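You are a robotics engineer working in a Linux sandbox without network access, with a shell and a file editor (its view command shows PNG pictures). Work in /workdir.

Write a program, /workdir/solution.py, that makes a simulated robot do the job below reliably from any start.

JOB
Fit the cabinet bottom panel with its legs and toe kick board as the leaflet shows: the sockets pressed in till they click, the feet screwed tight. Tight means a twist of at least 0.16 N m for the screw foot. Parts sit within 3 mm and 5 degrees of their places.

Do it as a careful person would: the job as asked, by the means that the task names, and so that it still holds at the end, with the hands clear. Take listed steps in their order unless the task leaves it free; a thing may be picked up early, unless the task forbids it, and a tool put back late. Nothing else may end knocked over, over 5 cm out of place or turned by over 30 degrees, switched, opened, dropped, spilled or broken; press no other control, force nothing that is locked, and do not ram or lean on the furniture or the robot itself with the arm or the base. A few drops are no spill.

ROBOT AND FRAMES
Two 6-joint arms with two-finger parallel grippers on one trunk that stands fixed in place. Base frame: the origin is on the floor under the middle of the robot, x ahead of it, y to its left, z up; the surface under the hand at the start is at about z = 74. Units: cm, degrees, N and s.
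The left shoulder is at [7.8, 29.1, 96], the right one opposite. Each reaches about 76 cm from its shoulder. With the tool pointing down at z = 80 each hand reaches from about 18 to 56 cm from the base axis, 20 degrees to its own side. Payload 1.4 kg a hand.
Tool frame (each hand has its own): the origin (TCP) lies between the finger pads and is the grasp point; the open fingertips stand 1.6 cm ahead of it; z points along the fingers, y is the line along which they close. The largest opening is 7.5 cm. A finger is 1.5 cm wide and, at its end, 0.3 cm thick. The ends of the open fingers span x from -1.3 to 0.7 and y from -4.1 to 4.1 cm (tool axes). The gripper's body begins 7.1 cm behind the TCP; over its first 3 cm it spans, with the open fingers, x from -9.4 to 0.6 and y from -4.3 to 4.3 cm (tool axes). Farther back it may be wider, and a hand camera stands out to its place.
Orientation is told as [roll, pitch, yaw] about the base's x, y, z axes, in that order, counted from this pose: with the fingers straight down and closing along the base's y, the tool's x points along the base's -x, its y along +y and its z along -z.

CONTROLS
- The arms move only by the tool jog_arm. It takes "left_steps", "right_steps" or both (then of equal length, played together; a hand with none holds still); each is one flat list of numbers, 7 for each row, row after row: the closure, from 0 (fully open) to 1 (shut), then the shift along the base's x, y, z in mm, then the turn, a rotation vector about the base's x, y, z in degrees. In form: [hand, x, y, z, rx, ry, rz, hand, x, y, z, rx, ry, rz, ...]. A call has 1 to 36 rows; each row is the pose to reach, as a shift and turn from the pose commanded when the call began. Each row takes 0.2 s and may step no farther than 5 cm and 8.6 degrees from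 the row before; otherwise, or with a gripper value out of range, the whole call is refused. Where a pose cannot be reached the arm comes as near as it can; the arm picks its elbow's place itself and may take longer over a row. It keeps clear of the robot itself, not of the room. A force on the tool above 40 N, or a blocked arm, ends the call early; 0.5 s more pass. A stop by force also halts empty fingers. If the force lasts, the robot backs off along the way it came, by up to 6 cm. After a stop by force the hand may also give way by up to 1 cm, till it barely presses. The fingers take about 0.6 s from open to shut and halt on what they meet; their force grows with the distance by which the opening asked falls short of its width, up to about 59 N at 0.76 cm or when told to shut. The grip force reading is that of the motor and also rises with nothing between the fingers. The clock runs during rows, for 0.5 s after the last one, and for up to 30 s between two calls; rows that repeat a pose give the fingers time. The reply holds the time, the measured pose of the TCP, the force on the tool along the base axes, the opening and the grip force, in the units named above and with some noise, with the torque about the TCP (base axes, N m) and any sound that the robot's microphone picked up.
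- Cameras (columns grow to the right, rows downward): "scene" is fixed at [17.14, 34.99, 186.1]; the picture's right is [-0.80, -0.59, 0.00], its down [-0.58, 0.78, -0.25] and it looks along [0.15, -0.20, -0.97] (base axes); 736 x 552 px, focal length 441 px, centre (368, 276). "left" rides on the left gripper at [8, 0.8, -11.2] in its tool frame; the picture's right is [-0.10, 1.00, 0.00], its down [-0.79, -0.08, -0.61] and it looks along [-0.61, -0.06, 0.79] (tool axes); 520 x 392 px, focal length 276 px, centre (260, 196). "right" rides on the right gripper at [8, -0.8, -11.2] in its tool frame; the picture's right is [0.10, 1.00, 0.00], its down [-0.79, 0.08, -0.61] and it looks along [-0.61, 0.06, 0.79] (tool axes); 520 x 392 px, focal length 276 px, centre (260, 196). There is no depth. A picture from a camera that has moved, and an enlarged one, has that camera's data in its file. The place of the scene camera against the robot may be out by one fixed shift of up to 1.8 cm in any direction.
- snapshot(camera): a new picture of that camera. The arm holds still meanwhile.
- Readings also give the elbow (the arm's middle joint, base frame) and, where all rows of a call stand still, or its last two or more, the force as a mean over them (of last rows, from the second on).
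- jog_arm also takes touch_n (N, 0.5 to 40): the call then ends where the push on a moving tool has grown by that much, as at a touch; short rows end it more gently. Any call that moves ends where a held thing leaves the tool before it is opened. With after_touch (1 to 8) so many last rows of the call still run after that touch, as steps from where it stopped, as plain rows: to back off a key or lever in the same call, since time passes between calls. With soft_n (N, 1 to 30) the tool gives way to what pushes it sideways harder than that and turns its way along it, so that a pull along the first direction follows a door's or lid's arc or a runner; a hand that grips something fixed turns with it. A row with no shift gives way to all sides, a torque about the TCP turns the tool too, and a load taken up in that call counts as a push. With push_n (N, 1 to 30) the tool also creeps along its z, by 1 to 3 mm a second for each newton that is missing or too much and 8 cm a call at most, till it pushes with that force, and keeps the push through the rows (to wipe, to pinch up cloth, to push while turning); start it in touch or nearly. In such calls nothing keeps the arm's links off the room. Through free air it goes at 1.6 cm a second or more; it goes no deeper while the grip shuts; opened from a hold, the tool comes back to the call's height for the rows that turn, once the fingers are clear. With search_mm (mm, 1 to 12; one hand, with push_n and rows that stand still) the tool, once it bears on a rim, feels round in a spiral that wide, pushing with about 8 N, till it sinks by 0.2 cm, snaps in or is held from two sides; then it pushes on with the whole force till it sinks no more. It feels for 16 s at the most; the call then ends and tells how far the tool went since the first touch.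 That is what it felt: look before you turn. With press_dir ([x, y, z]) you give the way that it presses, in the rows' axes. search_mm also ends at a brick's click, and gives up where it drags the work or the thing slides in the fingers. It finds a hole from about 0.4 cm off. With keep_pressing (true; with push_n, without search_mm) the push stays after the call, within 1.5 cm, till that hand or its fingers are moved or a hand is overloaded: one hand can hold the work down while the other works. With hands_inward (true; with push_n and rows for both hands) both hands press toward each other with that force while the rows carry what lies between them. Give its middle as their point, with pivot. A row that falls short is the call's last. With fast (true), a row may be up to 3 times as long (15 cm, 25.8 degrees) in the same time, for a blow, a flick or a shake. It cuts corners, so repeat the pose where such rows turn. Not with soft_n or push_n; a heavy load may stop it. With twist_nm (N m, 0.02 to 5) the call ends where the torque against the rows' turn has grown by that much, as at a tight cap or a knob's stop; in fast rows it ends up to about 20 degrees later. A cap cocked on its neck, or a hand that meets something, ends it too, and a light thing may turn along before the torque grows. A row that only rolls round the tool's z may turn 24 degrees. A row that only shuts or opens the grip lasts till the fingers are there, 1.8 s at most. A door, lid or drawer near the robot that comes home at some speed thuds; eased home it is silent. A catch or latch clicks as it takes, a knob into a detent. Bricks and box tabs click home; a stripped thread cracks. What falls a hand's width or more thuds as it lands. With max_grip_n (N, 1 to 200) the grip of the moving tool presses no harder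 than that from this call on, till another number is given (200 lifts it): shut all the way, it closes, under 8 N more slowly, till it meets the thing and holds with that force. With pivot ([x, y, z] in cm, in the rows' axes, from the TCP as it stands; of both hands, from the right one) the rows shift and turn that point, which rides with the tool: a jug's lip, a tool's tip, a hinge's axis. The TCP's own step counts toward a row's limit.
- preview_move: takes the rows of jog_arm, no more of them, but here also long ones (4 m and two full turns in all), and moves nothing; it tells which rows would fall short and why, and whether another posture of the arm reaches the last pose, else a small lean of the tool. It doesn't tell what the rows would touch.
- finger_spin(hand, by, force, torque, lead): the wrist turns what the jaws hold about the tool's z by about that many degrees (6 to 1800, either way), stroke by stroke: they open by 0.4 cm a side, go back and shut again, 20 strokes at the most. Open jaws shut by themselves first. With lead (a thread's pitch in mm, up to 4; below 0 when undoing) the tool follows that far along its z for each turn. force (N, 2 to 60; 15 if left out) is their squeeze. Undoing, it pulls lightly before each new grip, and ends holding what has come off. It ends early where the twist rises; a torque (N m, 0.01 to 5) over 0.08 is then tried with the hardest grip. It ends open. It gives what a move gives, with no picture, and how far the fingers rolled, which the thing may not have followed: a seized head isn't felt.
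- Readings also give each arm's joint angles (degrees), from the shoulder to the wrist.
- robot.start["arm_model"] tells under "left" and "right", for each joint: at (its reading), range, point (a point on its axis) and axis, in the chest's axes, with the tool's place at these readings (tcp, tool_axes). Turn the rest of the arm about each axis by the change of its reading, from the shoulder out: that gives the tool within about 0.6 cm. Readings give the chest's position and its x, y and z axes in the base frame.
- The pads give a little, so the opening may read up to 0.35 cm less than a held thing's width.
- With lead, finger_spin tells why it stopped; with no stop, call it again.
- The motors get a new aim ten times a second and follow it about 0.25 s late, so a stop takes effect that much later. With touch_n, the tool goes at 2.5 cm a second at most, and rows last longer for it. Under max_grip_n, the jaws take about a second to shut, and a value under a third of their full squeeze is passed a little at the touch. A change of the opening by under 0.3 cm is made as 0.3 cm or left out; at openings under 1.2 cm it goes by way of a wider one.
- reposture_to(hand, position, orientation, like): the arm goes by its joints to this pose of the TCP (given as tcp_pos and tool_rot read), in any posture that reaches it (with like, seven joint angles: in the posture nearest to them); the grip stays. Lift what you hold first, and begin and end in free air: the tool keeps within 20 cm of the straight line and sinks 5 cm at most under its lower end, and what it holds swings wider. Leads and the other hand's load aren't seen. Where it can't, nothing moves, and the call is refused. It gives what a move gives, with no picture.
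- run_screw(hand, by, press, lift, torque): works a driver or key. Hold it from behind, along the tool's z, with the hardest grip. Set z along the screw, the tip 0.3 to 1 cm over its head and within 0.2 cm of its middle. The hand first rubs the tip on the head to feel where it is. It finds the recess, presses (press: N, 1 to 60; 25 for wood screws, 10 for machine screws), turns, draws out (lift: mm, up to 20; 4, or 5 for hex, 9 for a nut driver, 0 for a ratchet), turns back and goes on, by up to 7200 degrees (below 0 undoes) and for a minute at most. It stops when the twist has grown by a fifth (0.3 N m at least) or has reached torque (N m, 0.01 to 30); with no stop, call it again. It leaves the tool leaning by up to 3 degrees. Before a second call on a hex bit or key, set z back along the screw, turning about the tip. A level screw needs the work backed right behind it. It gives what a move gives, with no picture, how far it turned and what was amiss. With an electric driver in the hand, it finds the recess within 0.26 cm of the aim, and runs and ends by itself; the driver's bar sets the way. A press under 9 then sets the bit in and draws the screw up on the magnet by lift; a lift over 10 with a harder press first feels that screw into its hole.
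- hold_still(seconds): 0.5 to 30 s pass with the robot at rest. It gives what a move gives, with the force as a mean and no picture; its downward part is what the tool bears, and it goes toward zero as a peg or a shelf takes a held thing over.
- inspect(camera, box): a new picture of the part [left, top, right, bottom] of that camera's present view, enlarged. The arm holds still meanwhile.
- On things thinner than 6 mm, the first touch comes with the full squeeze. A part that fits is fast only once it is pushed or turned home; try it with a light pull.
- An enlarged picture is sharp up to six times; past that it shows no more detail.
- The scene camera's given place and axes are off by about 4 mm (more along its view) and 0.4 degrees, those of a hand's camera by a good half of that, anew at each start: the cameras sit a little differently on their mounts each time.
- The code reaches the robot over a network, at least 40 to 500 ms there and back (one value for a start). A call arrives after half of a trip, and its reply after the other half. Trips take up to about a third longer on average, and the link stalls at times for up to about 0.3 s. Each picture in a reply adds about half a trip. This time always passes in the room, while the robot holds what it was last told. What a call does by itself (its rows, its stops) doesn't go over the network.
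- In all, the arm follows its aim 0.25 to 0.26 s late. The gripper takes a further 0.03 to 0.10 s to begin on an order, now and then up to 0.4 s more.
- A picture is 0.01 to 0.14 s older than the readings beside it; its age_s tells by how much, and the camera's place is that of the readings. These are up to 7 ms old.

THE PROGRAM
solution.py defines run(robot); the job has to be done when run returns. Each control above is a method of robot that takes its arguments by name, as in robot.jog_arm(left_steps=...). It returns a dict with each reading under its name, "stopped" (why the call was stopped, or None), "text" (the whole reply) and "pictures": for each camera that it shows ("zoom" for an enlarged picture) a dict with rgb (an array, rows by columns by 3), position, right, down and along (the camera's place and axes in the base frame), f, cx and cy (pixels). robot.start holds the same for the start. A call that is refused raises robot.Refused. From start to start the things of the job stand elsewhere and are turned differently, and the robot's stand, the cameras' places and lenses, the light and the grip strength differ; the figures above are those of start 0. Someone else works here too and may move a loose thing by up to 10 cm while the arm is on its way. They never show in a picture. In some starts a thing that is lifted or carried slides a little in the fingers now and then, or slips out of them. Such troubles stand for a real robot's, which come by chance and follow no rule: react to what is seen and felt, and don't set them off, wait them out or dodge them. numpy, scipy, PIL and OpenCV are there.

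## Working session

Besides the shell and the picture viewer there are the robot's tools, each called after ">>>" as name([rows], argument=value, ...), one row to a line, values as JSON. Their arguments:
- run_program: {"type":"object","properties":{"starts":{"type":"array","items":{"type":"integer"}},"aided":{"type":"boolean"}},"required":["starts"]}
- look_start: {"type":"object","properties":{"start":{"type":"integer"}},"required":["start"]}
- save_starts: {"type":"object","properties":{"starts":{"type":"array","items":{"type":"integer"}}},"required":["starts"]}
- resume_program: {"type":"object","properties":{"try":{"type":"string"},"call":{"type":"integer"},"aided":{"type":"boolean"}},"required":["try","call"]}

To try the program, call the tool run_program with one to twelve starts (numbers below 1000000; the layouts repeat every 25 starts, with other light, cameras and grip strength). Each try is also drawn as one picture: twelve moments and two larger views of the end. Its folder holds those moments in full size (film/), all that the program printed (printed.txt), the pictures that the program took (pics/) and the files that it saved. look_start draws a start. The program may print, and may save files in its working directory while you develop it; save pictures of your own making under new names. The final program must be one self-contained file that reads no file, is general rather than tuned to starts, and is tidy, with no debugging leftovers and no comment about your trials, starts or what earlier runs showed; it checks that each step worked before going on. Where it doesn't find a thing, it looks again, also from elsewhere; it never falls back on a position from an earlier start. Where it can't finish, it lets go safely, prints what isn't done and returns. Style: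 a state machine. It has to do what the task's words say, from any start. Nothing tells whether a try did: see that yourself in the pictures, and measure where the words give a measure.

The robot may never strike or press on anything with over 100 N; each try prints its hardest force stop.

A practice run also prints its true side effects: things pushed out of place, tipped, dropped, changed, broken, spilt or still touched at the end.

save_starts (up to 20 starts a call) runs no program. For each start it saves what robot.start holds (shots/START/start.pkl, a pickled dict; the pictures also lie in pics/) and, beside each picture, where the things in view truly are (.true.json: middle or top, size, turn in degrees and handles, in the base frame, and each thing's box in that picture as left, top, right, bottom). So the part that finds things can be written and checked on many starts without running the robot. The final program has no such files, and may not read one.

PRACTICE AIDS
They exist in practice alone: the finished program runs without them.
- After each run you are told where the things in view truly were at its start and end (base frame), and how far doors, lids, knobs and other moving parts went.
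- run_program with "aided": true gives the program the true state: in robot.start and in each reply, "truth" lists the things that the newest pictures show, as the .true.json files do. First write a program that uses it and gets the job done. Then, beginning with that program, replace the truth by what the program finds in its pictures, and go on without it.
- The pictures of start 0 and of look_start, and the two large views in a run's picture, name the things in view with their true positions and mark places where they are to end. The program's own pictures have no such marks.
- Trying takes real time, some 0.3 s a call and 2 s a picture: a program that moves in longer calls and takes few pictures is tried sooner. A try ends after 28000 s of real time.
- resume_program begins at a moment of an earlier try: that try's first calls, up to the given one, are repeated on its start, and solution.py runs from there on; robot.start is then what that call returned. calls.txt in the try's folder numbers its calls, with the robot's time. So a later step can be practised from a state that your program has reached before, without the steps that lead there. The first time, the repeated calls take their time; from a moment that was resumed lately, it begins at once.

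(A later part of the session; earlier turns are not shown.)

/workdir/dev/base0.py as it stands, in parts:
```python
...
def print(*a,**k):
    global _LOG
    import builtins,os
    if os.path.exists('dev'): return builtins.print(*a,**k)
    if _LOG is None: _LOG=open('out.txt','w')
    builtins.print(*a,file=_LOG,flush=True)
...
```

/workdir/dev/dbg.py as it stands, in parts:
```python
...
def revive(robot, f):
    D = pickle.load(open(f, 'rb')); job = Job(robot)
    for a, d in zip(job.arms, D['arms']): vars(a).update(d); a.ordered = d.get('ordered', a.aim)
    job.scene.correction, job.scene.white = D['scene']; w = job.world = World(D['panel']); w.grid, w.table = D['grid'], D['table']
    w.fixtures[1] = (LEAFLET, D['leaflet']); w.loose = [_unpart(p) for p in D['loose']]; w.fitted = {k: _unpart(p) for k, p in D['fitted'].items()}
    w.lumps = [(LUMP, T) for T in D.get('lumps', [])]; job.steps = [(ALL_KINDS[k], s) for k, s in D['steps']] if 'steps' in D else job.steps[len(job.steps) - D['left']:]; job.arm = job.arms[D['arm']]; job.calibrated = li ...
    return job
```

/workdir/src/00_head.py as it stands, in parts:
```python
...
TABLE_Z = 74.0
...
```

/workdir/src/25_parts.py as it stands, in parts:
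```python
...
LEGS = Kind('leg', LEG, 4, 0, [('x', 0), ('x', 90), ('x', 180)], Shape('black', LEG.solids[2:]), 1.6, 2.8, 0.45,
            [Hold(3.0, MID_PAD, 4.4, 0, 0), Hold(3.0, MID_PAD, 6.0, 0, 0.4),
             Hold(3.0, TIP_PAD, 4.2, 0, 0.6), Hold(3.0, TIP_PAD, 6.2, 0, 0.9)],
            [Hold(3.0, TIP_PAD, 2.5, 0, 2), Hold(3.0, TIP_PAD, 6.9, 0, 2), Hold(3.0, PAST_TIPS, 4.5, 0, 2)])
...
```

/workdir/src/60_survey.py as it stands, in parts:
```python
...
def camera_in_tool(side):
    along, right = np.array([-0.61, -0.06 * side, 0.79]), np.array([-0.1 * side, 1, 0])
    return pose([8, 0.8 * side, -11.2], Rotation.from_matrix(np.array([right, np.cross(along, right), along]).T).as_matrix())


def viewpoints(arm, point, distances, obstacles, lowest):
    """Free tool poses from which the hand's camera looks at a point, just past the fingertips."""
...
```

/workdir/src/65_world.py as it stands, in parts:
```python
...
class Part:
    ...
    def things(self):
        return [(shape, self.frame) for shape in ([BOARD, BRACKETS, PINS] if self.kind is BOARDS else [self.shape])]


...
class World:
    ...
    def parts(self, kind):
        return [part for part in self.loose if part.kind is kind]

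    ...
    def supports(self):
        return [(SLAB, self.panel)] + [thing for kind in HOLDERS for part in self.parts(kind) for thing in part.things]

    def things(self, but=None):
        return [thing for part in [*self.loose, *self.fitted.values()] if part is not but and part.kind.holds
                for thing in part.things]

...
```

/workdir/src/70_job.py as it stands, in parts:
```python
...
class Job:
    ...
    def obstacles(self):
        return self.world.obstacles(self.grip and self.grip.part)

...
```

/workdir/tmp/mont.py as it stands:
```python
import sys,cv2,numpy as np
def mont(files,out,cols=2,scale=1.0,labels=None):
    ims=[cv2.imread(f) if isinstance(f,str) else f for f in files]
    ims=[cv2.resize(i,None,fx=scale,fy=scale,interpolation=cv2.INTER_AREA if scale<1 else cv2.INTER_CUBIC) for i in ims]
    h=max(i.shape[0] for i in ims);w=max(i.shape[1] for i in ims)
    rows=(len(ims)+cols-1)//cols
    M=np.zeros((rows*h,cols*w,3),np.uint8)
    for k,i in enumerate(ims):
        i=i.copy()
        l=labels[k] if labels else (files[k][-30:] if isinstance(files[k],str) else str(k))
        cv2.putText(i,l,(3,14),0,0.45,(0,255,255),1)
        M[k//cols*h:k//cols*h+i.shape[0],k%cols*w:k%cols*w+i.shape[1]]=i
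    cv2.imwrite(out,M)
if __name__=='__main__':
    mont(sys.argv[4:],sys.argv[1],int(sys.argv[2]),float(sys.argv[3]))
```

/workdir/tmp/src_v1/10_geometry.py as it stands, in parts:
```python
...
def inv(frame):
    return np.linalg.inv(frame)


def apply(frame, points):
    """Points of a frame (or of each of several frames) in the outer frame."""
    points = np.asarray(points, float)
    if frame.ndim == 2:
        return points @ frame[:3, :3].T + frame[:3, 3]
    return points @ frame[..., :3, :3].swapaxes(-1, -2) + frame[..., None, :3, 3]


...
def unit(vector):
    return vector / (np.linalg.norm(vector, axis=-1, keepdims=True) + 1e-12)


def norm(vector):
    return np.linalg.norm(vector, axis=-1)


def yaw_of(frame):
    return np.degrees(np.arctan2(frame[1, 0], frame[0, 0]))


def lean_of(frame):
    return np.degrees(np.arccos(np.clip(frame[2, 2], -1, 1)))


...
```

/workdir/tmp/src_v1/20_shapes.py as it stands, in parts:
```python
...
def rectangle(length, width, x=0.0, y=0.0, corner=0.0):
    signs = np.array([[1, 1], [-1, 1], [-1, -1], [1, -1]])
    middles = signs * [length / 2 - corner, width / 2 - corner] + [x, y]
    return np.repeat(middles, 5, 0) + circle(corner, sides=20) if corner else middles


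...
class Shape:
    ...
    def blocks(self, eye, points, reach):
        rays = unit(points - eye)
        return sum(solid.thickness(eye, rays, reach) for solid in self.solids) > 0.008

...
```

View /workdir/runs/031_start108/film.png

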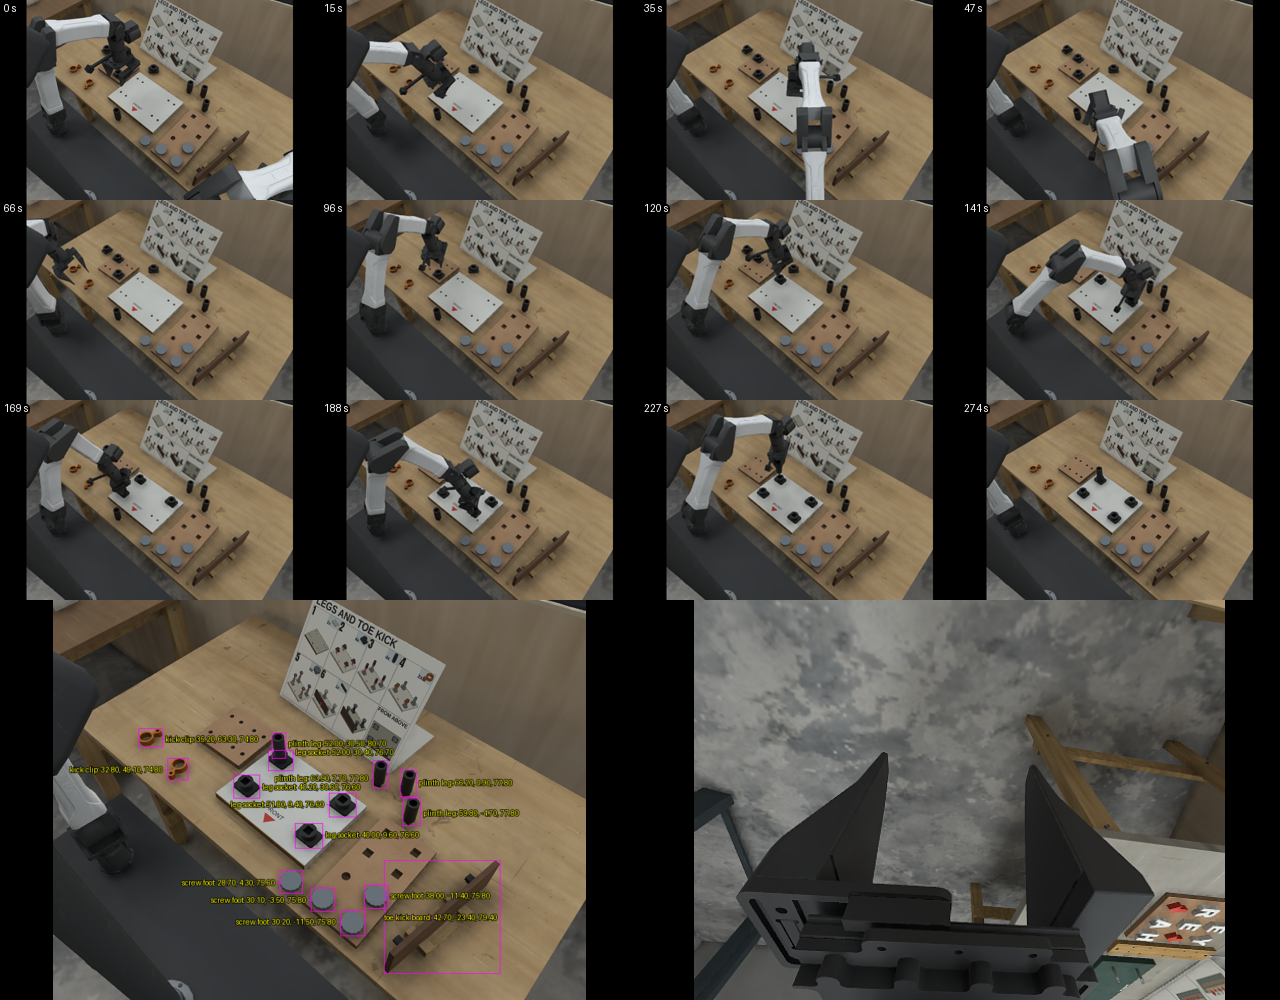

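```bash
cd /workdir && cat src/60_survey.py; cat dev/mock.py
```

```text
# ---------------------------------------------------------------- finding things

ON_TABLE, LYING = [1, 1, 0.15, 0.5, 0.5, 8], [1, 1, 0.2, 4, 4, 8]


def upright(frame, height):
    return pose([*frame[:2, 3], height], rot_about('z', yaw_of(frame)))


def best_match(view, shape, frames, reach, hidden):
    """The best fitting of several poses, slid to where it fits, and its score."""
    matches = [match(view, shape, frame, reach, hidden) for frame in frames]
    best = int(np.argmax([score for score, _ in matches]))
    return slid(view, shape, frames[best], matches[best][1]), matches[best][0]


def turned(shape, frame, angles):
    """The pose turned about the upright through the shape's middle."""
    middle = pose(apply(frame, shape.middle))
    return [middle @ turn('z', angle) @ inv(middle) @ frame for angle in angles]


def white_in(view, panel):
    """The colour of the panel's face."""
    points = np.array(list(itertools.product(np.arange(-7, 7), np.arange(-10, 10), [0])))
    points = apply(panel, points)
    pixels = view.project(points[view.shows(points, 2)])
    pixels = pixels[sample(view.hidden, pixels) == 0]
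    return np.array([np.percentile(sample(view.rgb[..., c], pixels), 60) for c in range(3)])


class SceneCamera:
    """The fixed camera; the panel tells its height and what is white."""

    def __init__(self, robot):
        self.robot, self.correction, self.white, self.wide = robot, np.eye(4), None, None

    def look(self):
        self.wide = View(self.robot.snapshot(camera='scene')['pictures']['scene'], self.white, self.correction)
        return self.wide

    def zoom(self, point, span):
        """An enlarged picture about span (cm) high round a point."""
        box = self.wide.box(point, span)
        return View(self.robot.inspect(camera='scene', box=box)['pictures']['zoom'], self.white, self.correction)

    def find_panel(self):
        """The panel's pose, or None."""
        view = self.look()
        grid = np.stack(np.meshgrid(np.arange(10, 85, 0.5), np.arange(-60, 60, 0.5), [PANEL_Z], indexing='ij'), -1)[:, :, 0]
        blue = sample(view.rgb[..., 2], view.project(grid))
        contrast = cv2.blur(blue, (60, 44)) - cv2.blur(blue, (72, 56))
        panel = pose(grid[np.unravel_index(contrast.argmax(), contrast.shape)])
        self.white = white_in(view, panel)
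        view = self.zoom(panel[:3, 3], 48)
        panel, _ = best_match(view, PANEL, turned(PANEL, panel, range(-20, 21, 4)), 3, view.hidden)
        found = max((fit(view, PANEL, frame, [2, 2, 1.5, 0.4, 0.4, 5], reach=1.0) for frame in turned(PANEL, panel, (0, 180))),
                    key=lambda result: result.support)
        if found.support < 0.5:
            return None
        middle = found.frame[:3, 3]
        self.correction = shifted(self.correction, (middle - view.eye) * (PANEL_Z - middle[2]) / (middle - view.eye)[2])
        return upright(pose(view.lift(view.project(middle), PANEL_Z), found.frame[:3, :3]), PANEL_Z)


def camera_in_tool(side):
    along, right = np.array([-0.61, -0.06 * side, 0.79]), np.array([-0.1 * side, 1, 0])
    return pose([8, 0.8 * side, -11.2], Rotation.from_matrix(np.array([right, np.cross(along, right), along]).T).as_matrix())


def viewpoints(arm, point, distances, obstacles, lowest):
    """Free tool poses from which the hand's camera looks at a point, just past the fingertips."""
    heading, tilt, roll, distance = np.array(list(itertools.product(range(-180, 180, 15), range(-15, 70, 10), (-20, 0, 20), distances))).T
    axes = tool_axes(heading, tilt) @ rot_about('x', roll)
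    camera = camera_in_tool(arm.side)
    tools = pose(point - (axes @ (camera[:3, 3] + distance[:, None] * (camera[:3, :3] @ unit(np.array([0, -0.25, 1]))))[..., None])[..., 0], axes)
    tools = tools[(tools[:, 2, 3] > lowest) & (joint_margin(arm.joints_near(tools)) > 15)]
    if len(tools):
        tools = tools[clearance(*robot_points(arm.side, tools, FULL_OPENING), obstacles.supports + obstacles.others, table=True) > 2.9]
    return tools


def calibration_poses(arm, panel, obstacles, count=6):
    """Views of the panel that tell the most about the arm's errors, in an order that keeps the way short."""
    tools = viewpoints(arm, panel[:3, 3], (26, 33, 41, 50), obstacles, TABLE_Z + 15)
    tools = tools[::len(tools) // 250 + 1]
    if len(tools) < count:
        return tools
    joints, slopes = arm.joints_near(tools), []
    for tool, angles in zip(tools, joints):
        turning = jacobian(arm.side, angles, panel[:3, 3]).T * np.c_[[np.radians(100) / 0.06] * 3 + [1 / 0.12] * 3]
        shifting = np.r_[np.eye(3) / 0.06, np.zeros((3, 3))]
        blur = max(norm(apply(tool, camera_in_tool(arm.side)[:3, 3]) - panel[:3, 3]) / 33, 1) ** 2
        slopes.append(np.c_[turning, turning * weight_torques(arm.side, angles), shifting] * ERROR_SPREAD[:15] / blur)
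    known, chosen = np.eye(15), []
    for _ in range(count):
        chosen.append(max(set(range(len(tools))) - set(chosen), key=lambda k: np.linalg.slogdet(known + slopes[k].T @ slopes[k])[1]))
        known = known + slopes[chosen[-1]].T @ slopes[chosen[-1]]
    order = min(itertools.permutations(chosen), key=lambda order: abs(np.diff([arm.joints, *joints[list(order)]], axis=0)).max(1).sum())
    return tools[list(order)]


def sight_panel(view, panel):
    """The panel as an arm with unknown errors sees it; the fit begins from several places."""
    guess, _ = best_match(view, PANEL, turned(PANEL, panel, range(-6, 7, 3)), 4, view.hidden)
    fits = []
    for start in [guess] + [shifted(panel, [x, y, 0]) for y in (0, -2.5, 2.5, -5, 5) for x in (-1.5, 1.5)]:
        fits.append(fit(view, PANEL, start, [2, 2, 1.5, 3, 3, 4], reach=1.6))
        if fits[-1].support > 0.8:
            break
    return fit(view, PANEL, max(fits, key=lambda result: result.support).frame, [2, 2, 1.5, 3, 3, 4], reach=1.0)


def calibrate(arm, panel, obstacles):
    """Fits the arm's errors and its camera's mount to several views of the panel and of its own fingertips."""
    sightings, mounts = [], []

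    def misses(errors):
        parts = [(errors - ERROR_MEAN) / ERROR_SPREAD]
        for joints, seen, weight in sightings:
            frame = true_tool(arm.side, joints, errors) @ nudged(np.eye(4), errors[18:]) @ arm.mount @ seen
            parts.append(weight @ step_between(panel, frame))
        return np.concatenate(parts)

    for tool in calibration_poses(arm, panel, obstacles):
        travel(arm, tool, obstacles)
        view, tool = arm.look(), arm.tool
        if not sightings:
            arm.white = view.white = white_in(view, panel)
        found = sight_panel(view, panel)
        roots = cv2.dilate(view.paint(np.zeros_like(view.hidden), gripper_body(arm.width), tool), np.ones((13, 13), np.uint8))
        tips = fit(view, fingertips(arm.width), tool, [0.3, 0.3, 0.3, 0.2, 0.2, 0.2], roots, 0.5, tool[:3, :3])
        debug('cal', arm.name, arm.joints, step_between(panel, found.frame), '%.2f %.2f' % (found.support, tips.support), step_between(np.eye(4), inv(tips.frame) @ tool))
        if found.support > 0.66:
            spread = np.linalg.inv(found.information + 1e-3 * np.eye(6)) + np.diag([0.04] * 3 + [0.1] * 3) ** 2
            correction = tool @ nudged(np.eye(4), arm.errors[18:]) @ arm.mount
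            sightings.append((arm.joints, inv(correction) @ found.frame, np.linalg.cholesky(np.linalg.inv(spread)).T))
        if tips.support > 0.75:
            mounts.append(step_between(np.eye(4), inv(tips.frame) @ tool @ nudged(np.eye(4), arm.errors[18:]) @ arm.mount))
            arm.mount = nudged(np.eye(4), np.median(mounts, 0))
        arm.errors = least_squares(misses, arm.errors, x_scale=ERROR_SPREAD, loss='soft_l1', f_scale=2, max_nfev=8).x
    debug('errors', arm.errors, np.median(mounts, 0), misses(arm.errors)[24:].reshape(-1, 6))
    return len(sightings) >= 4
# kinematic mock: mock.py STASH SEED FAILRATE
exec(open('dev/lib.py').read())
rng=np.random.default_rng(int(sys.argv[2])); RATE=float(sys.argv[3]); LOG=[]
def bad(k=1): return rng.random()<RATE*k
def debug(*a): LOG.append(' '.join(map(str,a)))
class Mock:
    class Refused(Exception): pass
    def __init__(s):
        s.T={n:linkage(sd,joints_for(sd,pose([8,55*sd,100],tool_axes(85*sd))))[0] for n,sd in(('left',1),('right',-1))}; s.w={'left':7.5,'right':7.5}; s.start=s.reply(); s.snap=False; s.tw=0.1
    def reply(s,**k):
        d=dict(stopped=None,**k)
        for n,T in s.T.items():
            d[n+'_tcp_pos']=T[:3,3]; d[n+'_tool_rot']=Rotation.from_matrix(T[:3,:3]@FINGERS_DOWN).as_euler('xyz',degrees=True); d[n+'_grip_width']=s.w[n]; d[n+'_wrist_torque']=[0,0,getattr(s,'tw',0)]
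        return d
    def jog_arm(s,**k):
        n='left' if 'left_steps' in k else 'right'; R=np.array(k[n+'_steps']).reshape(-1,7); assert len(R)<=36
        lim=3 if k.get('fast') else 1; prev=np.zeros(7)
        for r in R:
            assert norm(r[1:4]-prev[1:4])<=50*lim and norm(rotvec(rot(r[4:])@rot(prev[4:]).T))<=8.6*lim,(r,prev); prev=r
        s.T[n]=nudged(s.T[n],np.r_[R[-1,1:4]/10,R[-1,4:]]); w=7.5*(1-R[-1,0])
        if R[-1,0]==1: w=(0 if bad(.1) else s.w[n] if s.w[n]<.1 else (FEET.holds[0] if J.part in J.world.fitted.values() else J.move.hold).width-.1)
        s.w[n]=w; d=s.reply(heard='snap' if s.snap else None); s.snap=False
        if bad(.05): d['stopped']='mock stop'
        if k.get('twist_nm') and rng.random()<.3: d['stopped']='twist'; s.tw=.5
        elif R[-1,0]<1: s.tw=.1
        return d
    def reposture_to(s,hand,position,orientation,like):
        s.T[hand]=pose(position,Rotation.from_euler('xyz',orientation,degrees=True).as_matrix()@FINGERS_DOWN); return s.reply()
    def pic(s,camera):
        C=pose([17,35,186],np.array([[-.8,-.59,0],[-.58,.78,-.25],[.15,-.2,-.97]]).T) if camera=='scene' else s.T[camera]@camera_in_tool(1 if camera=='left' else -1)
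        h,w,f=(552,736,441) if camera=='scene' else (392,520,276)
        return dict(rgb=np.full((h,w,3),128,'uint8'),position=C[:3,3],right=C[:3,0],down=C[:3,1],along=C[:3,2],f=f,cx=w/2,cy=h/2)
    def snapshot(s,camera): return s.reply(pictures={camera:s.pic(camera)})
    def inspect(s,camera,box): return s.reply(pictures={'zoom':s.pic(camera)})
M=Mock()
def fit(view,shape,frame,spread,hidden=None,reach=.5,axes=None,expected=None):
    if bad(.5): return Fit(frame,np.eye(6),.1,1,.1)
    return Fit(nudged(frame,rng.normal(size=6)*np.minimum(spread,1)*(.03+bad()*.5)),100*np.eye(6),.9,1,.9)
def match(view,shape,frame,reach,hidden): return (.1 if bad(.5) else .9),np.zeros(2)
def best_match(view,shape,frames,reach,hidden): return frames[0 if len(frames)>30 else len(frames)//2],(.1 if bad(.5) else .9)
_aim=Arm.aim_for
def aim_for(self,tool,force,point):
    if force[2]<-20 and not bad(2): M.snap=True
    return _aim(self,shifted(tool,UP*.6*(force[2]<-1.9 and bad())),force*0,point)
_press=Grip.press
def press(self,height,force,rows=4,place=None):
    if force>=3 and force==self.entry.force and not bad(3): height=min(height,self.entry.inside-.15)
    return _press(self,height,force,rows,place)
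Grip.press=press
_push=Grip.push
def push(self,places,forces,point=None):
    _push(self,places,forces,point)
    if len(places)==12 and not bad(3): _push(self,[[places[0][0],0,.6]],[np.zeros(3)])
Grip.push=push
_facing=World.facing
World.facing=lambda s,v,b:(b.frame,0 if bad(3) else 1)
Arm.aim_for=aim_for; Arm.order_for=lambda s,a:a
LOST=[]; _lose=Job.lose
def lose(self,part,view=None):
    if part in self.world.loose: LOST.append(part)
    return _lose(self,part,view)
Job.lose=lose
def update(self,views):
    while LOST and not bad():
        p=LOST.pop(); self.loose.append(Part(p.kind,HOME[p.kind.name].pop(0) if p.frame[2,3]>77 and HOME[p.kind.name] else p.frame))
World.update=update
J=revive(M,sys.argv[1]); J.scene.look()
HOME={k.name:[p.frame for p in J.world.parts(k)] for k in ALL_KINDS.values()}
for a in J.arms: M.T[a.name]=linkage(a.side,a.aim)[0]; a.take(M.reply())
import traceback,collections
try: J.run(State.CHOOSE)
except Exception: print('\n'.join(LOG[-8:])); traceback.print_exc()
print(dict(collections.Counter(l.split()[1] for l in LOG if l.startswith('=='))),J.setbacks)
open('tmp/mock%s.log'%sys.argv[2],'w').write('\n'.join(LOG))
```

```bash
cd /workdir && cat > tmp/t108.py <<'E'
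exec(open('dev/lib.py').read())
class R:
    start={n+k:v for n in('left','right') for k,v in dict(_tool_rot=[0,0,0],_tcp_pos=[30,15,100],_grip_width=7.5,_wrist_torque=[0,0,0]).items()}
J=revive(R,'runs/031_start108/s0142_J.pkl'); w=J.world
for p in w.loose: print(p.kind.name,p.middle,'%.0f %.0f'%(yaw_of(p.frame),lean_of(p.frame)),p.sunk)
print(w.panel[:3,3], w.fixtures[1][1][:3,3])
for part in w.parts(LEGS):
  point=apply(part.frame,[0,0,1.5]); others=w.things(part)+w.supports()
  sights = apply(part.frame, [[x, y, 0.3] for x, y in rectangle(1.8, 1.8)] + [[0, 0, 5]])
  for arm in J.arms:
    tools=viewpoints(arm,point,(20,25,30,36),w.obstacles(),TABLE_Z+9); n=0; why={}
    sl=[]
    for eye in (tools@camera_in_tool(arm.side))[:,:3,3] if len(tools) else []:
        b=[(s.colour,tuple(at[:2,3].round())) for s,at in others if s.blocks(apply(inv(at),eye),apply(inv(at),sights),norm(sights-eye)-.5).any()]
        for x in b: why[x]=why.get(x,0)+1
        if not b: sl.append(np.degrees(np.arccos(unit(eye-point)[2])))
    print(part.middle,arm.name,len(tools),len(sl),max(sl,default=0),why)
E
python tmp/t108.py; grep -n "cand\|  W \|gone" runs/031_start108/out.txt | cut -c1-130 | head -60; sed -n 1,94p src/20_shapes.py
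```

```text
board [ 41.51 -24.    78.78] -9 0 False
leg holder [42.83 -6.6  74.81] 1 0 False
clip [33.93 64.04 74.81] -9 0 False
clip [31.45 49.55 74.81] -161 0 False
foot [27.34  4.73 75.62] -5 0 False
foot [ 36.29 -10.67  75.78] 4 0 True
foot [28.78 -3.07 75.82] 5 0 True
foot [ 28.5  -10.76  75.75] -2 0 True
leg [62.61  8.12 77.73] 10 0 False
leg [58.37 -3.71 77.48] 27 1 False
leg [64.79  1.27 77.78] -13 0 False
[43.49 20.27 75.8 ] [67.77 28.77 75.16]
[62.61  8.12 77.73] left 168 162 71.64704612430953 {('black', (np.float64(51.0), np.float64(31.0))): 1, ('black', (np.float64(50.0), np.float64(10.0))): 5}
[62.61  8.12 77.73] right 69 65 71.64704612430953 {('black', (np.float64(50.0), np.float64(10.0))): 2, ('black', (np.float64(58.0), np.float64(-4.0))): 2}
[58.37 -3.71 77.48] left 144 0 0 {('pink', (np.float64(43.0), np.float64(-7.0))): 144}
[58.37 -3.71 77.48] right 229 0 0 {('pink', (np.float64(43.0), np.float64(-7.0))): 229}
[64.79  1.27 77.78] left 84 68 71.64704612430953 {('black', (np.float64(63.0), np.float64(8.0))): 12, ('black', (np.float64(58.0), np.float64(-4.0))): 4}
[64.79  1.27 77.78] right 83 51 71.64704612430953 {('black', (np.float64(58.0), np.float64(-4.0))): 32}
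28:[50 75]    cand board [ 41.51 -24.    78.78] 0.87 lean 0 False
30:[50 75]    cand leg holder [42.83 -6.6  74.81] 0.63 lean 0 False
31:[50 75]    cand leg holder [ 47.35 -13.94  74.92] 0.47 lean 1 False
32:[50 75]    cand leg holder [50.51 43.23 74.85] 0.38 lean 0 False
33:[50 75]    cand leg holder [49.51 50.1  74.88] 0.36 lean 0 False
34:[50 75]    cand socket holder [50.39 47.51 74.89] 0.49 lean 0 False
35:[50 75]    cand clip [33.93 64.04 74.81] 0.84 lean 0 False
36:[50 75]    cand clip [31.45 49.55 74.81] 0.81 lean 0 False
37:[50 75]    cand foot [27.34  4.73 75.62] 0.92 lean 0 False
38:[50 75]    cand foot [ 36.29 -10.67  75.78] 0.89 lean 0 True
39:[50 75]    cand foot [28.78 -3.07 75.82] 0.88 lean 0 True
40:[50 75]    cand foot [ 28.5  -10.76  75.75] 0.84 lean 0 True
41:[50 75]    cand foot [45.92 42.82 75.62] 0.40 lean 0 False
42:[50 75]    cand foot [54.81 61.31 75.62] 0.40 lean 0 False
43:[50 75]    cand foot [61.18 30.75 75.65] 0.36 lean 0 False
44:[50 75]    cand foot [53.83 52.29 76.41] 0.36 lean 90 False
45:[50 75]    cand foot [45.93 42.94 75.63] 0.35 lean 0 False
46:[50 75]    cand foot [23.74 84.94 76.29] 0.30 lean 90 False
47:[50 75]    cand socket [61.36 31.05 75.56] 0.91 lean 0 False
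48:[50 75]    cand socket [54.68 61.6  75.59] 0.90 lean 0 False
49:[50 75]    cand leg [27.82 23.4  77.47] 0.89 lean 0 False
50:[50 75]    cand socket [46.15 42.56 75.71] 0.87 lean 0 False
51:[50 75]    cand socket [53.59 50.74 76.14] 0.87 lean 0 False
52:[50 75]    cand leg [62.61  8.12 77.73] 0.86 lean 0 False
53:[50 75]    cand leg [58.37 -3.71 77.48] 0.85 lean 1 False
54:[50 75]    cand leg [64.79  1.27 77.78] 0.79 lean 0 False
55:[50 75]    cand leg [33.15 86.6  75.5 ] 0.53 lean 90 False
56:[50 75]    cand leg [33.14 86.6  75.5 ] 0.53 lean 90 False
57:[50 75]    cand socket [63.74  8.57 76.38] 0.48 lean 115 False
58:[50 75]    cand socket [28.41 24.07 76.49] 0.46 lean 115 False
59:[50 75]    cand socket [66.35  1.75 76.55] 0.45 lean 115 False
60:[50 75]    cand leg [52.9  60.74 77.81] 0.43 lean 1 False
61:[50 75]    cand socket [67.61  2.43 75.74] 0.41 lean 0 False
62:[50 75]    cand leg [59.32 31.18 77.66] 0.41 lean 1 False
63:[50 75]    cand leg [52.72 48.64 77.78] 0.40 lean 0 False
64:[50 75]    cand leg [44.36 39.32 77.79] 0.39 lean 0 False
65:[50 75]    cand socket [59.98 -5.49 75.76] 0.38 lean 0 False
66:[50 75]    cand leg [41.28 86.21 75.5 ] 0.34 lean 90 False
67:[50 75]    cand socket [42.23 86.78 75.75] 0.34 lean 0 False
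68:[50 75]    cand leg [52.66 86.45 75.49] 0.33 lean 90 False
69:[50 75]    cand leg [47.76 86.64 75.5 ] 0.33 lean 90 False
70:[50 75]    cand socket [49.01 86.74 75.74] 0.28 lean 0 False
71:[50 75]    cand socket [25.04 84.3  75.76] 0.21 lean 0 False
72:[50 75]    cand leg [22.86 81.65 75.52] 0.20 lean 90 False
73:[50 75]   W board [ 41.51 -24.    78.78] yaw -9 lean 0 False
74:[50 75]   W leg holder [42.83 -6.6  74.81] yaw 1 lean 0 False
75:[50 75]   W clip [33.93 64.04 74.81] yaw -9 lean 0 False
76:[50 75]   W clip [31.45 49.55 74.81] yaw -161 lean 0 False
77:[50 75]   W foot [27.34  4.73 75.62] yaw -5 lean 0 False
78:[50 75]   W foot [ 36.29 -10.67  75.78] yaw 4 lean 0 True
79:[50 75]   W foot [28.78 -3.07 75.82] yaw 5 lean 0 True
80:[50 75]   W foot [ 28.5  -10.76  75.75] yaw -2 lean 0 True
81:[50 75]   W socket [61.36 31.05 75.56] yaw 136 lean 0 False
82:[50 75]   W socket [54.68 61.6  75.59] yaw -4 lean 0 False
83:[50 75]   W leg [27.82 23.4  77.47] yaw 31 lean 0 False
84:[50 75]   W socket [46.15 42.56 75.71] yaw 91 lean 0 False
85:[50 75]   W socket [53.59 50.74 76.14] yaw 92 lean 0 False
86:[50 75]   W leg [62.61  8.12 77.73] yaw 10 lean 0 False
87:[50 75]   W leg [58.37 -3.71 77.48] yaw 27 lean 1 False
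88:[50 75]   W leg [64.79  1.27 77.78] yaw -13 lean 0 False


# ---------------------------------------------------------------- shapes

def circle(radius, x=0.0, y=0.0, sides=32):
    angle = (np.arange(sides) + 0.5) * 2 * np.pi / sides
    return np.c_[np.cos(angle), np.sin(angle)] * radius / np.cos(np.pi / sides) ** 0.5 + [x, y]


def rectangle(length, width, x=0.0, y=0.0, corner=0.0):
    signs = np.array([[1, 1], [-1, 1], [-1, -1], [1, -1]])
    middles = signs * [length / 2 - corner, width / 2 - corner] + [x, y]
    return np.repeat(middles, 5, 0) + circle(corner, sides=20) if corner else middles


class Solid:
    """A convex outline drawn out from z = low to high, maybe tapered or with holes."""

    def __init__(self, outline, low, high, top=None, holes=()):
        top = outline if top is None else top
        self.low = np.c_[outline, np.full(len(outline), low)]
        self.high = np.c_[top, np.full(len(top), high)]
        self.corners = np.r_[self.low, self.high]
        self.sides = unit(np.cross(np.roll(self.low, -1, 0) - self.low, self.high - self.low))
        self.normals = np.r_[self.sides, [UP, -UP]]
        self.offsets = np.r_[(self.sides * self.low).sum(1), high, -low]
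        self.holes = holes

    def edges(self):
        """Start, end and the normals of the two faces of every edge."""
        ups = np.tile(UP, (len(self.low), 1))
        yield self.low, np.roll(self.low, -1, 0), -ups, self.sides
        yield self.high, np.roll(self.high, -1, 0), ups, self.sides
        yield self.low, self.high, np.roll(self.sides, 1, 0), self.sides
        for hole in self.holes:
            ups = np.tile(UP, (len(hole.low), 1))
            for rim, face, own in ((hole.high, ups, self.high), (hole.low, -ups, self.low)):
                if abs(rim[0, 2] - own[0, 2]) < 1e-3:
                    yield rim, np.roll(rim, -1, 0), face, -hole.sides

    def span(self, eye, rays):
        """Where rays from the eye enter and leave the solid."""
        slope = rays @ self.normals.T
        at = (self.offsets - self.normals @ eye) / np.where(abs(slope) < 1e-9, 1e-9, slope)
        return np.where(slope < 0, at, 0).max(1), np.where(slope >= 0, at, 1e6).min(1)

    def thickness(self, eye, rays, reach):
        """How much material the rays pass within their reach."""
        enter, leave = self.span(eye, rays)
        leave = np.minimum(leave, reach)
        total = np.maximum(leave - enter, 0)
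        for hole in self.holes:
            start, end = hole.span(eye, rays)
            total -= np.maximum(np.minimum(end, leave) - np.maximum(start, enter), 0)
        return total


class Shape:
    """Solids of one colour, with sample points along their edges."""

    def __init__(self, colour, solids, spacing=0.25):
        self.colour, self.solids = colour, solids
        self.corners = np.concatenate([solid.corners for solid in solids])
        self.middle = (self.corners.min(0) + self.corners.max(0)) / 2
        self.size = np.ptp(self.corners, axis=0)
        start, end, first, second = map(np.concatenate, zip(*(e for solid in solids for e in solid.edges())))
        count = np.maximum(np.round(norm(end - start) / spacing), 1).astype(int)
        edge = np.repeat(np.arange(len(count)), count)
        share = np.concatenate([(np.arange(n) + 0.5) / n for n in count])
        self.points = start[edge] + share[:, None] * (end - start)[edge]
        self.tangents = unit(end - start)[edge]
        self.first, self.second = first[edge], second[edge]
        self.creased = (self.first * self.second).sum(1) < 0.6

    def blocks(self, eye, points, reach):
        rays = unit(points - eye)
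        return sum(solid.thickness(eye, rays, reach) for solid in self.solids) > 0.008

    def seen_from(self, eye):
        """Visible edge points, their outward directions, and which of them lie on the outline."""
        rays = unit(self.points - eye)
        first, second = (self.first * rays).sum(1) < 0, (self.second * rays).sum(1) < 0
        keep = np.flatnonzero((first != second) | (first & second & self.creased))
        keep = keep[~self.blocks(eye, self.points[keep], norm(self.points[keep] - eye) - 0.03)]
        points = self.points[keep]
        outward = unit(np.cross(self.tangents[keep], rays[keep]))
        outward *= np.sign((outward * (self.first + self.second)[keep]).sum(1))[:, None]
        return points, outward, ~self.blocks(eye, points + 0.1 * outward, 1e6)

    def resting(self, axes, place):
        """The pose with these axes, its middle over place and its lowest point at place's height."""
        frame = pose(axes=axes)
        corners = apply(frame, self.corners)
        return shifted(frame, np.asarray(place) - np.r_[apply(frame, self.middle)[:2], corners[:, 2].min()])
```

```bash
cd /workdir && grep -h "VERIFY \[\|TRUED" runs/031_start*/out.txt | grep -v "==" | cut -c1-230; cat runs/031_start103/printed.txt | tail -40 | cut -c1-200
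```

```text
[757 1566]   TRUED [0.02 0.07 0.15] [ 0.03 -0.06  0.03] TRUE B -9.2 0.0 4.9 /0 | c -5.8 -10.5 3.4 /2 | c -5.9 10.5 3.4 /1 | f -4.7 -10.5 8.7 | f -4.7 10.4 8.6
[763 1576]   VERIFY [ 0.08 -0.05 -0.01  0.01 -0.15 -0.04] [1.59 1.3 ] TRUE B -9.3 -0.1 4.8 /0 | c -5.9 -10.5 3.4 /2 | c -5.9 10.5 3.4 /1 | f -4.7 -10.5 8.7 | f -4.7 10.4 8.7
[819 1652]   TRUED [ 0.03 -0.09  0.08] [ 0.05  0.01 -0.03] TRUE B -9.4 -0.1 4.9 /0 | c -6.0 -10.5 3.4 /1 | c -6.0 10.4 3.4 /1 | f -4.7 -10.5 8.7 | f -4.8 10.4 8.6
[825 1662]   VERIFY [-0.09 -0.04 -0.01  0.02 -0.06 -0.21] [ 1.31 -0.05] TRUE B -9.4 -0.1 4.8 /0 | c -6.0 -10.5 3.4 /1 | c -6.0 10.4 3.4 /1 | f -4.7 -10.5 8.7 | f -4.8 10.4 8.7
[912 1886]   TRUED [ 0.08 -0.03  0.12] [-0.03  0.03 -0.04] TRUE B -9.2 0.2 4.9 /0 | c -5.9 -10.4 3.4 /-3 | c -5.9 10.6 3.4 /0 | f -4.8 -10.5 8.7 | f -4.7 10.6 8.6
[918 1896]   VERIFY [ 0.07  0.1  -0.01  0.14 -0.04  0.64] [-2.03 -2.13] TRUE B -9.2 0.2 4.8 /0 | c -5.9 -10.4 3.4 /-3 | c -5.9 10.6 3.4 /0 | f -4.8 -10.5 8.7 | f -4.7 10.6 8.7
[950 1939]   TRUED [ 0.04 -0.01  0.03] [-0.06  0.19 -0.02] TRUE B -9.2 0.2 4.8 /0 | c -5.9 -10.9 3.4 /18 | c -5.8 10.2 3.4 /19 | f -4.8 -10.5 8.7 | f -4.7 10.6 8.7
[956 1948]   VERIFY [ 0.12  0.04 -0.01  0.14 -0.04  0.43] [19.13 18.06] TRUE B -9.2 0.2 4.8 /0 | c -5.9 -10.9 3.4 /18 | c -5.8 10.2 3.4 /19 | f -4.8 -10.5 8.7 | f -4.7 10.6 8.7
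[988 1992]   TRUED [ 0.06 -0.    0.08] [ 0.05 -0.02  0.16] TRUE B -9.3 0.2 4.9 /0 | c -5.9 -10.4 3.4 /-1 | c -5.9 10.6 3.4 /-1 | f -4.8 -10.5 8.7 | f -4.7 10.6 8.6
[994 2001]   VERIFY [-0.05  0.03 -0.01  0.12  0.04  0.55] [-2.45  1.43] TRUE B -9.3 0.2 4.8 /0 | c -5.9 -10.4 3.4 /-1 | c -5.9 10.6 3.4 /-1 | f -4.8 -10.5 8.7 | f -4.7 10.6 8.7
[729 1632]   TRUED [-0.03  0.02  0.04] [0.03 0.1  0.06] TRUE B -9.3 -0.2 4.8 /1 | c -5.8 -10.5 3.4 /2 | c -6.1 10.5 3.4 /1 | f -4.7 -10.5 8.7 | f -4.9 10.5 8.6
[735 1642]   VERIFY [ 0.02  0.16 -0.01 -0.04 -0.22  0.14] [0.81 1.57] TRUE B -9.3 -0.2 4.8 /1 | c -5.8 -10.5 3.4 /2 | c -6.1 10.5 3.4 /2 | f -4.7 -10.5 8.7 | f -4.9 10.5 8.7
[792 1723]   TRUED [-0.05  0.09  0.12] [-0.11 -0.19  0.2 ] TRUE B -9.3 -0.3 4.9 /1 | c -5.8 -10.6 3.4 /3 | c -6.0 10.4 3.4 /4 | f -4.6 -10.5 8.7 | f -4.8 10.5 8.6
[798 1734]   VERIFY [-0.09  0.12 -0.01 -0.02 -0.07  0.09] [1.7  1.85] TRUE B -9.4 -0.2 4.8 /0 | c -5.9 -10.6 3.4 /2 | c -6.1 10.5 3.4 /3 | f -4.6 -10.5 8.7 | f -4.8 10.5 8.7
[721 1405]   TRUED [0.04 0.04 0.11] [ 0.02 -0.06 -0.07] TRUE B -9.3 0.0 5.0 /0 | c -6.1 -10.5 3.4 /0 | c -5.9 10.6 3.4 /0 | f -4.8 -10.5 8.6 | f -4.7 10.5 8.6
[727 1414]   VERIFY [-0.05 -0.13 -0.01 -0.03  0.02 -0.21] [1.06 0.34] TRUE B -9.4 -0.1 4.8 /-1 | c -6.1 -10.5 3.4 /1 | c -5.9 10.5 3.4 /2 | f -4.8 -10.5 8.7 | f -4.7 10.5 8.7
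[764 1460]   TRUED [0.1  0.02 0.1 ] [-0.13 -0.13 -0.11] TRUE B -9.3 -0.1 4.9 /0 tilt 1 | c -5.8 -11.2 3.4 /31 | c -5.7 9.9 3.4 /32 | f -4.7 -10.5 8.7 | f -4.6 10.5 8.7
[770 1469]   VERIFY [-0.08 -0.06 -0.01 -0.01  0.02  0.04] [31.48 30.82] TRUE B -9.3 0.0 4.8 /0 | c -5.8 -11.2 3.4 /31 | c -5.7 9.9 3.4 /32 | f -4.7 -10.5 8.7 | f -4.6 10.5 8.7
[803 1511]   TRUED [-0.01 -0.06  0.18] [ 0.15 -0.17 -0.02] TRUE B -9.2 0.0 5.0 /-1 | c -5.9 -10.5 3.4 /0 | c -5.8 10.6 3.4 /2 | f -4.7 -10.5 8.7 | f -4.6 10.6 8.6
[809 1520]   VERIFY [ 0.03  0.1  -0.01 -0.    0.04 -0.23] [-3.   -1.17] TRUE B -9.2 0.2 4.8 /0 | c -5.9 -10.5 3.4 /-1 | c -5.8 10.6 3.4 /1 | f -4.7 -10.5 8.7 | f -4.6 10.6 8.7
[676 1392]   TRUED [-0.05 -0.04  0.18] [-0.1   0.08  0.09] TRUE B -9.2 -0.2 5.0 /1 | c -5.8 -10.6 3.4 /3 | c -6.0 10.4 3.4 /3 | f -4.6 -10.5 8.6 | f -4.8 10.5 8.6
[682 1402]   VERIFY [ 0.03 -0.02 -0.01 -0.1   0.21  0.67] [1.1  1.43] TRUE B -9.3 -0.2 4.8 /1 | c -5.8 -10.6 3.4 /2 | c -6.1 10.4 3.4 /2 | f -4.6 -10.5 8.7 | f -4.8 10.5 8.7
[718 1450]   TRUED [-0.02  0.08  0.17] [-0.   -0.32  0.05] TRUE B -9.1 -0.3 5.0 /0 tilt 1 | c -5.6 -11.1 3.4 /23 | c -5.8 9.9 3.4 /22 | f -4.5 -10.5 8.6 | f -4.7 10.4 8.6
[724 1460]   VERIFY [-0.   -0.   -0.01 -0.13  0.23 -0.31] [21.53 21.97] TRUE B -9.3 -0.2 4.8 /0 | c -5.6 -11.0 3.4 /23 | c -5.8 9.9 3.4 /22 | f -4.5 -10.5 8.7 | f -4.7 10.4 8.7
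[760 1510]   TRUED [0.08 0.06 0.17] [-0.2  -0.15  0.03] TRUE B -9.1 -0.3 5.0 /0 | c -5.7 -10.6 3.4 /3 | c -5.9 10.4 3.4 /3 | f -4.6 -10.5 8.6 | f -4.7 10.4 8.6
[766 1520]   VERIFY [-0.   -0.01 -0.01 -0.1   0.29 -0.01] [1.66 1.47] TRUE B -9.2 -0.2 4.8 /0 | c -5.7 -10.6 3.4 /2 | c -5.9 10.4 3.4 /2 | f -4.6 -10.5 8.7 | f -4.7 10.4 8.7
[697 1539]   TRUED [0.04 0.03 0.13] [-0.2   0.03 -0.08] TRUE B -9.3 0.0 5.0 /0 | c -6.0 -10.5 3.4 /0 | c -5.9 10.5 3.4 /0 | f -4.7 -10.5 8.6 | f -4.7 10.5 8.6
[703 1550]   VERIFY [-0.14  0.04 -0.01 -0.    0.14 -0.02] [-0.33 -0.48] TRUE B -9.4 0.1 4.8 /0 | c -6.0 -10.4 3.4 /0 | c -6.0 10.5 3.4 /-1 | f -4.8 -10.4 8.7 | f -4.7 10.5 8.7
[759 1636]   TRUED [0.04 0.03 0.06] [-0.26 -0.12 -0.06] TRUE B -9.3 0.1 4.9 /0 | c -6.0 -10.4 3.4 /0 | c -6.0 10.5 3.4 /-1 | f -4.8 -10.5 8.7 | f -4.7 10.5 8.7
[765 1647]   VERIFY [-0.02  0.11 -0.01 -0.02 -0.01  0.17] [-0.69  0.27] TRUE B -9.3 0.1 4.8 /0 | c -6.0 -10.4 3.4 /0 | c -6.0 10.5 3.4 /-1 | f -4.8 -10.5 8.7 | f -4.8 10.5 8.7
[700 1297]   TRUED [ 0.03 -0.02  0.15] [0.02 0.01 0.14] TRUE B -9.2 -0.1 5.0 /0 | c -5.9 -10.5 3.4 /2 | c -5.9 10.5 3.4 /2 | f -4.7 -10.5 8.6 | f -4.7 10.5 8.6
[706 1306]   VERIFY [ 0.03 -0.1  -0.   -0.19  0.24 -0.11] [1.57 1.33] TRUE B -9.3 -0.1 4.8 /0 | c -5.9 -10.5 3.4 /2 | c -5.9 10.5 3.4 /2 | f -4.7 -10.5 8.7 | f -4.7 10.5 8.7
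[738 1343]   TRUED [-0.03 -0.07  0.12] [ 0.07 -0.07  0.17] TRUE B -9.3 -0.1 4.9 /-1 tilt 1 | c -5.7 -10.9 3.4 /23 | c -5.8 10.0 3.4 /21 | f -4.7 -10.4 8.6 | f -4.7 10.5 8.6
[744 1352]   VERIFY [ 0.05 -0.08 -0.   -0.17  0.21 -0.37] [21.36 22.5 ] TRUE B -9.3 -0.1 4.8 /0 | c -5.7 -10.9 3.4 /24 | c -5.8 10.0 3.4 /21 | f -4.7 -10.4 8.7 | f -4.7 10.5 8.7
[776 1388]   TRUED [ 0.09 -0.07  0.1 ] [-0.13  0.09  0.07] TRUE B -9.3 -0.1 4.9 /0 | c -5.9 -10.5 3.4 /3 | c -5.9 10.5 3.4 /2 | f -4.7 -10.4 8.7 | f -4.7 10.5 8.7
[782 1397]   VERIFY [ 0.04 -0.16 -0.   -0.2   0.24 -0.19] [1.03 2.12] TRUE B -9.3 -0.2 4.8 /0 | c -5.9 -10.5 3.4 /3 | c -5.9 10.5 3.4 /2 | f -4.7 -10.4 8.7 | f -4.7 10.5 8.7
[698 1406]   TRUED [-0.04 -0.03  0.07] [ 0.12  0.16 -0.17] TRUE B -9.4 0.0 4.9 /0 | c -6.0 -10.5 3.4 /0 | c -6.0 10.5 3.4 /1 | f -4.8 -10.5 8.6 | f -4.8 10.5 8.6
[704 1416]   VERIFY [-0.02  0.01 -0.01  0.01  0.13 -0.04] [-1.03  0.77] TRUE B -9.4 0.0 4.8 /0 | c -6.0 -10.5 3.4 /0 | c -6.0 10.5 3.4 /1 | f -4.8 -10.5 8.7 | f -4.8 10.5 8.7
[736 1458]   TRUED [-0.07  0.02  0.1 ] [0.07 0.05 0.17] TRUE B -9.4 0.1 4.9 /0 | c -5.9 -10.9 3.4 /19 | c -5.9 10.1 3.4 /19 | f -4.8 -10.5 8.6 | f -4.8 10.5 8.6
[742 1468]   VERIFY [-0.08  0.08 -0.01 -0.    0.13  0.4 ] [18.9  18.91] TRUE B -9.5 0.1 4.8 /0 | c -5.9 -10.9 3.4 /19 | c -5.9 10.1 3.4 /19 | f -4.8 -10.5 8.7 | f -4.8 10.5 8.7
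[775 1515]   TRUED [-0.07 -0.03 -0.01] [ 0.09  0.25 -0.12] TRUE B -9.4 0.1 4.8 /0 | c -6.0 -10.5 3.4 /-1 | c -6.0 10.5 3.4 /-1 | f -4.8 -10.5 8.6 | f -4.8 10.5 8.6
[781 1524]   VERIFY [-0.03  0.12 -0.01  0.02  0.11  0.03] [ 0.44 -0.19] TRUE B -9.4 0.1 4.8 /0 | c -6.0 -10.5 3.4 /-1 | c -6.0 10.5 3.4 /-1 | f -4.8 -10.5 8.7 | f -4.8 10.5 8.7
[700 1466]   TRUED [0.07 0.02 0.01] [-0.14  0.1   0.23] TRUE B -9.3 0.1 4.8 /0 | c -6.0 -10.4 3.4 /-1 | c -5.9 10.6 3.4 /0 | f -4.8 -10.4 8.7 | f -4.7 10.6 8.7
[706 1476]   VERIFY [ 0.03 -0.02 -0.01  0.03 -0.03  0.09] [0.27 0.56] TRUE B -9.3 0.1 4.8 /0 | c -6.0 -10.4 3.4 /-1 | c -5.9 10.6 3.4 /0 | f -4.8 -10.4 8.7 | f -4.7 10.6 8.7
[740 1523]   TRUED [-0.04  0.01  0.04] [-0.03 -0.02  0.13] TRUE B -9.4 0.1 4.8 /0 | c -6.0 -10.9 3.4 /19 | c -5.8 10.2 3.4 /20 | f -4.8 -10.4 8.6 | f -4.7 10.6 8.7
[746 1533]   VERIFY [-0.03  0.02 -0.01  0.06 -0.07  0.22] [20.21 18.88] TRUE B -9.4 0.1 4.8 /0 | c -6.0 -10.9 3.4 /19 | c -5.8 10.2 3.4 /20 | f -4.8 -10.4 8.7 | f -4.7 10.6 8.7
[778 1576]   TRUED [-0.07  0.09  0.06] [-0.01  0.   -0.  ] TRUE B -9.3 0.2 4.9 /0 | c -6.0 -10.4 3.4 /-3 | c -5.9 10.6 3.4 /-3 | f -4.8 -10.4 8.7 | f -4.7 10.6 8.7
[784 1586]   VERIFY [ 0.    0.08 -0.01  0.05 -0.05  0.05] [-2.35 -2.02] TRUE B -9.4 0.2 4.8 /0 | c -6.0 -10.4 3.4 /-3 | c -5.9 10.6 3.4 /-3 | f -4.8 -10.4 8.7 | f -4.7 10.6 8.7
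All parts are fitted.
```

```bash
cd /workdir && ls runs/031_start107/k07*board* runs/031_start115/k06*board* runs/031_start105/k09*board*; python tmp/mont.py tmp/m.png 2 0.62 $(ls runs/031_start107/k07[0-3]*board* | tail -2) $(ls runs/031_start115/k0[67]*board* | sed -n 3,4p)
```

```text
runs/031_start105/k0906_board.jpg
runs/031_start105/k0918_board.jpg
runs/031_start105/k0926_board.jpg
runs/031_start105/k0930_board.jpg
runs/031_start105/k0948_board.jpg
runs/031_start105/k0956_board.jpg
runs/031_start105/k0964_board.jpg
runs/031_start105/k0968_board.jpg
runs/031_start105/k0986_board.jpg
runs/031_start105/k0994_board.jpg
runs/031_start107/k0705_board.jpg
runs/031_start107/k0709_board.jpg
runs/031_start107/k0727_board.jpg
runs/031_start107/k0735_board.jpg
runs/031_start107/k0743_board.jpg
runs/031_start107/k0747_board.jpg
runs/031_start107/k0766_board.jpg
runs/031_start107/k0770_board.jpg
runs/031_start107/k0788_board.jpg
runs/031_start107/k0798_board.jpg
runs/031_start115/k0676_board.jpg
runs/031_start115/k0680_board.jpg
runs/031_start115/k0698_board.jpg
```

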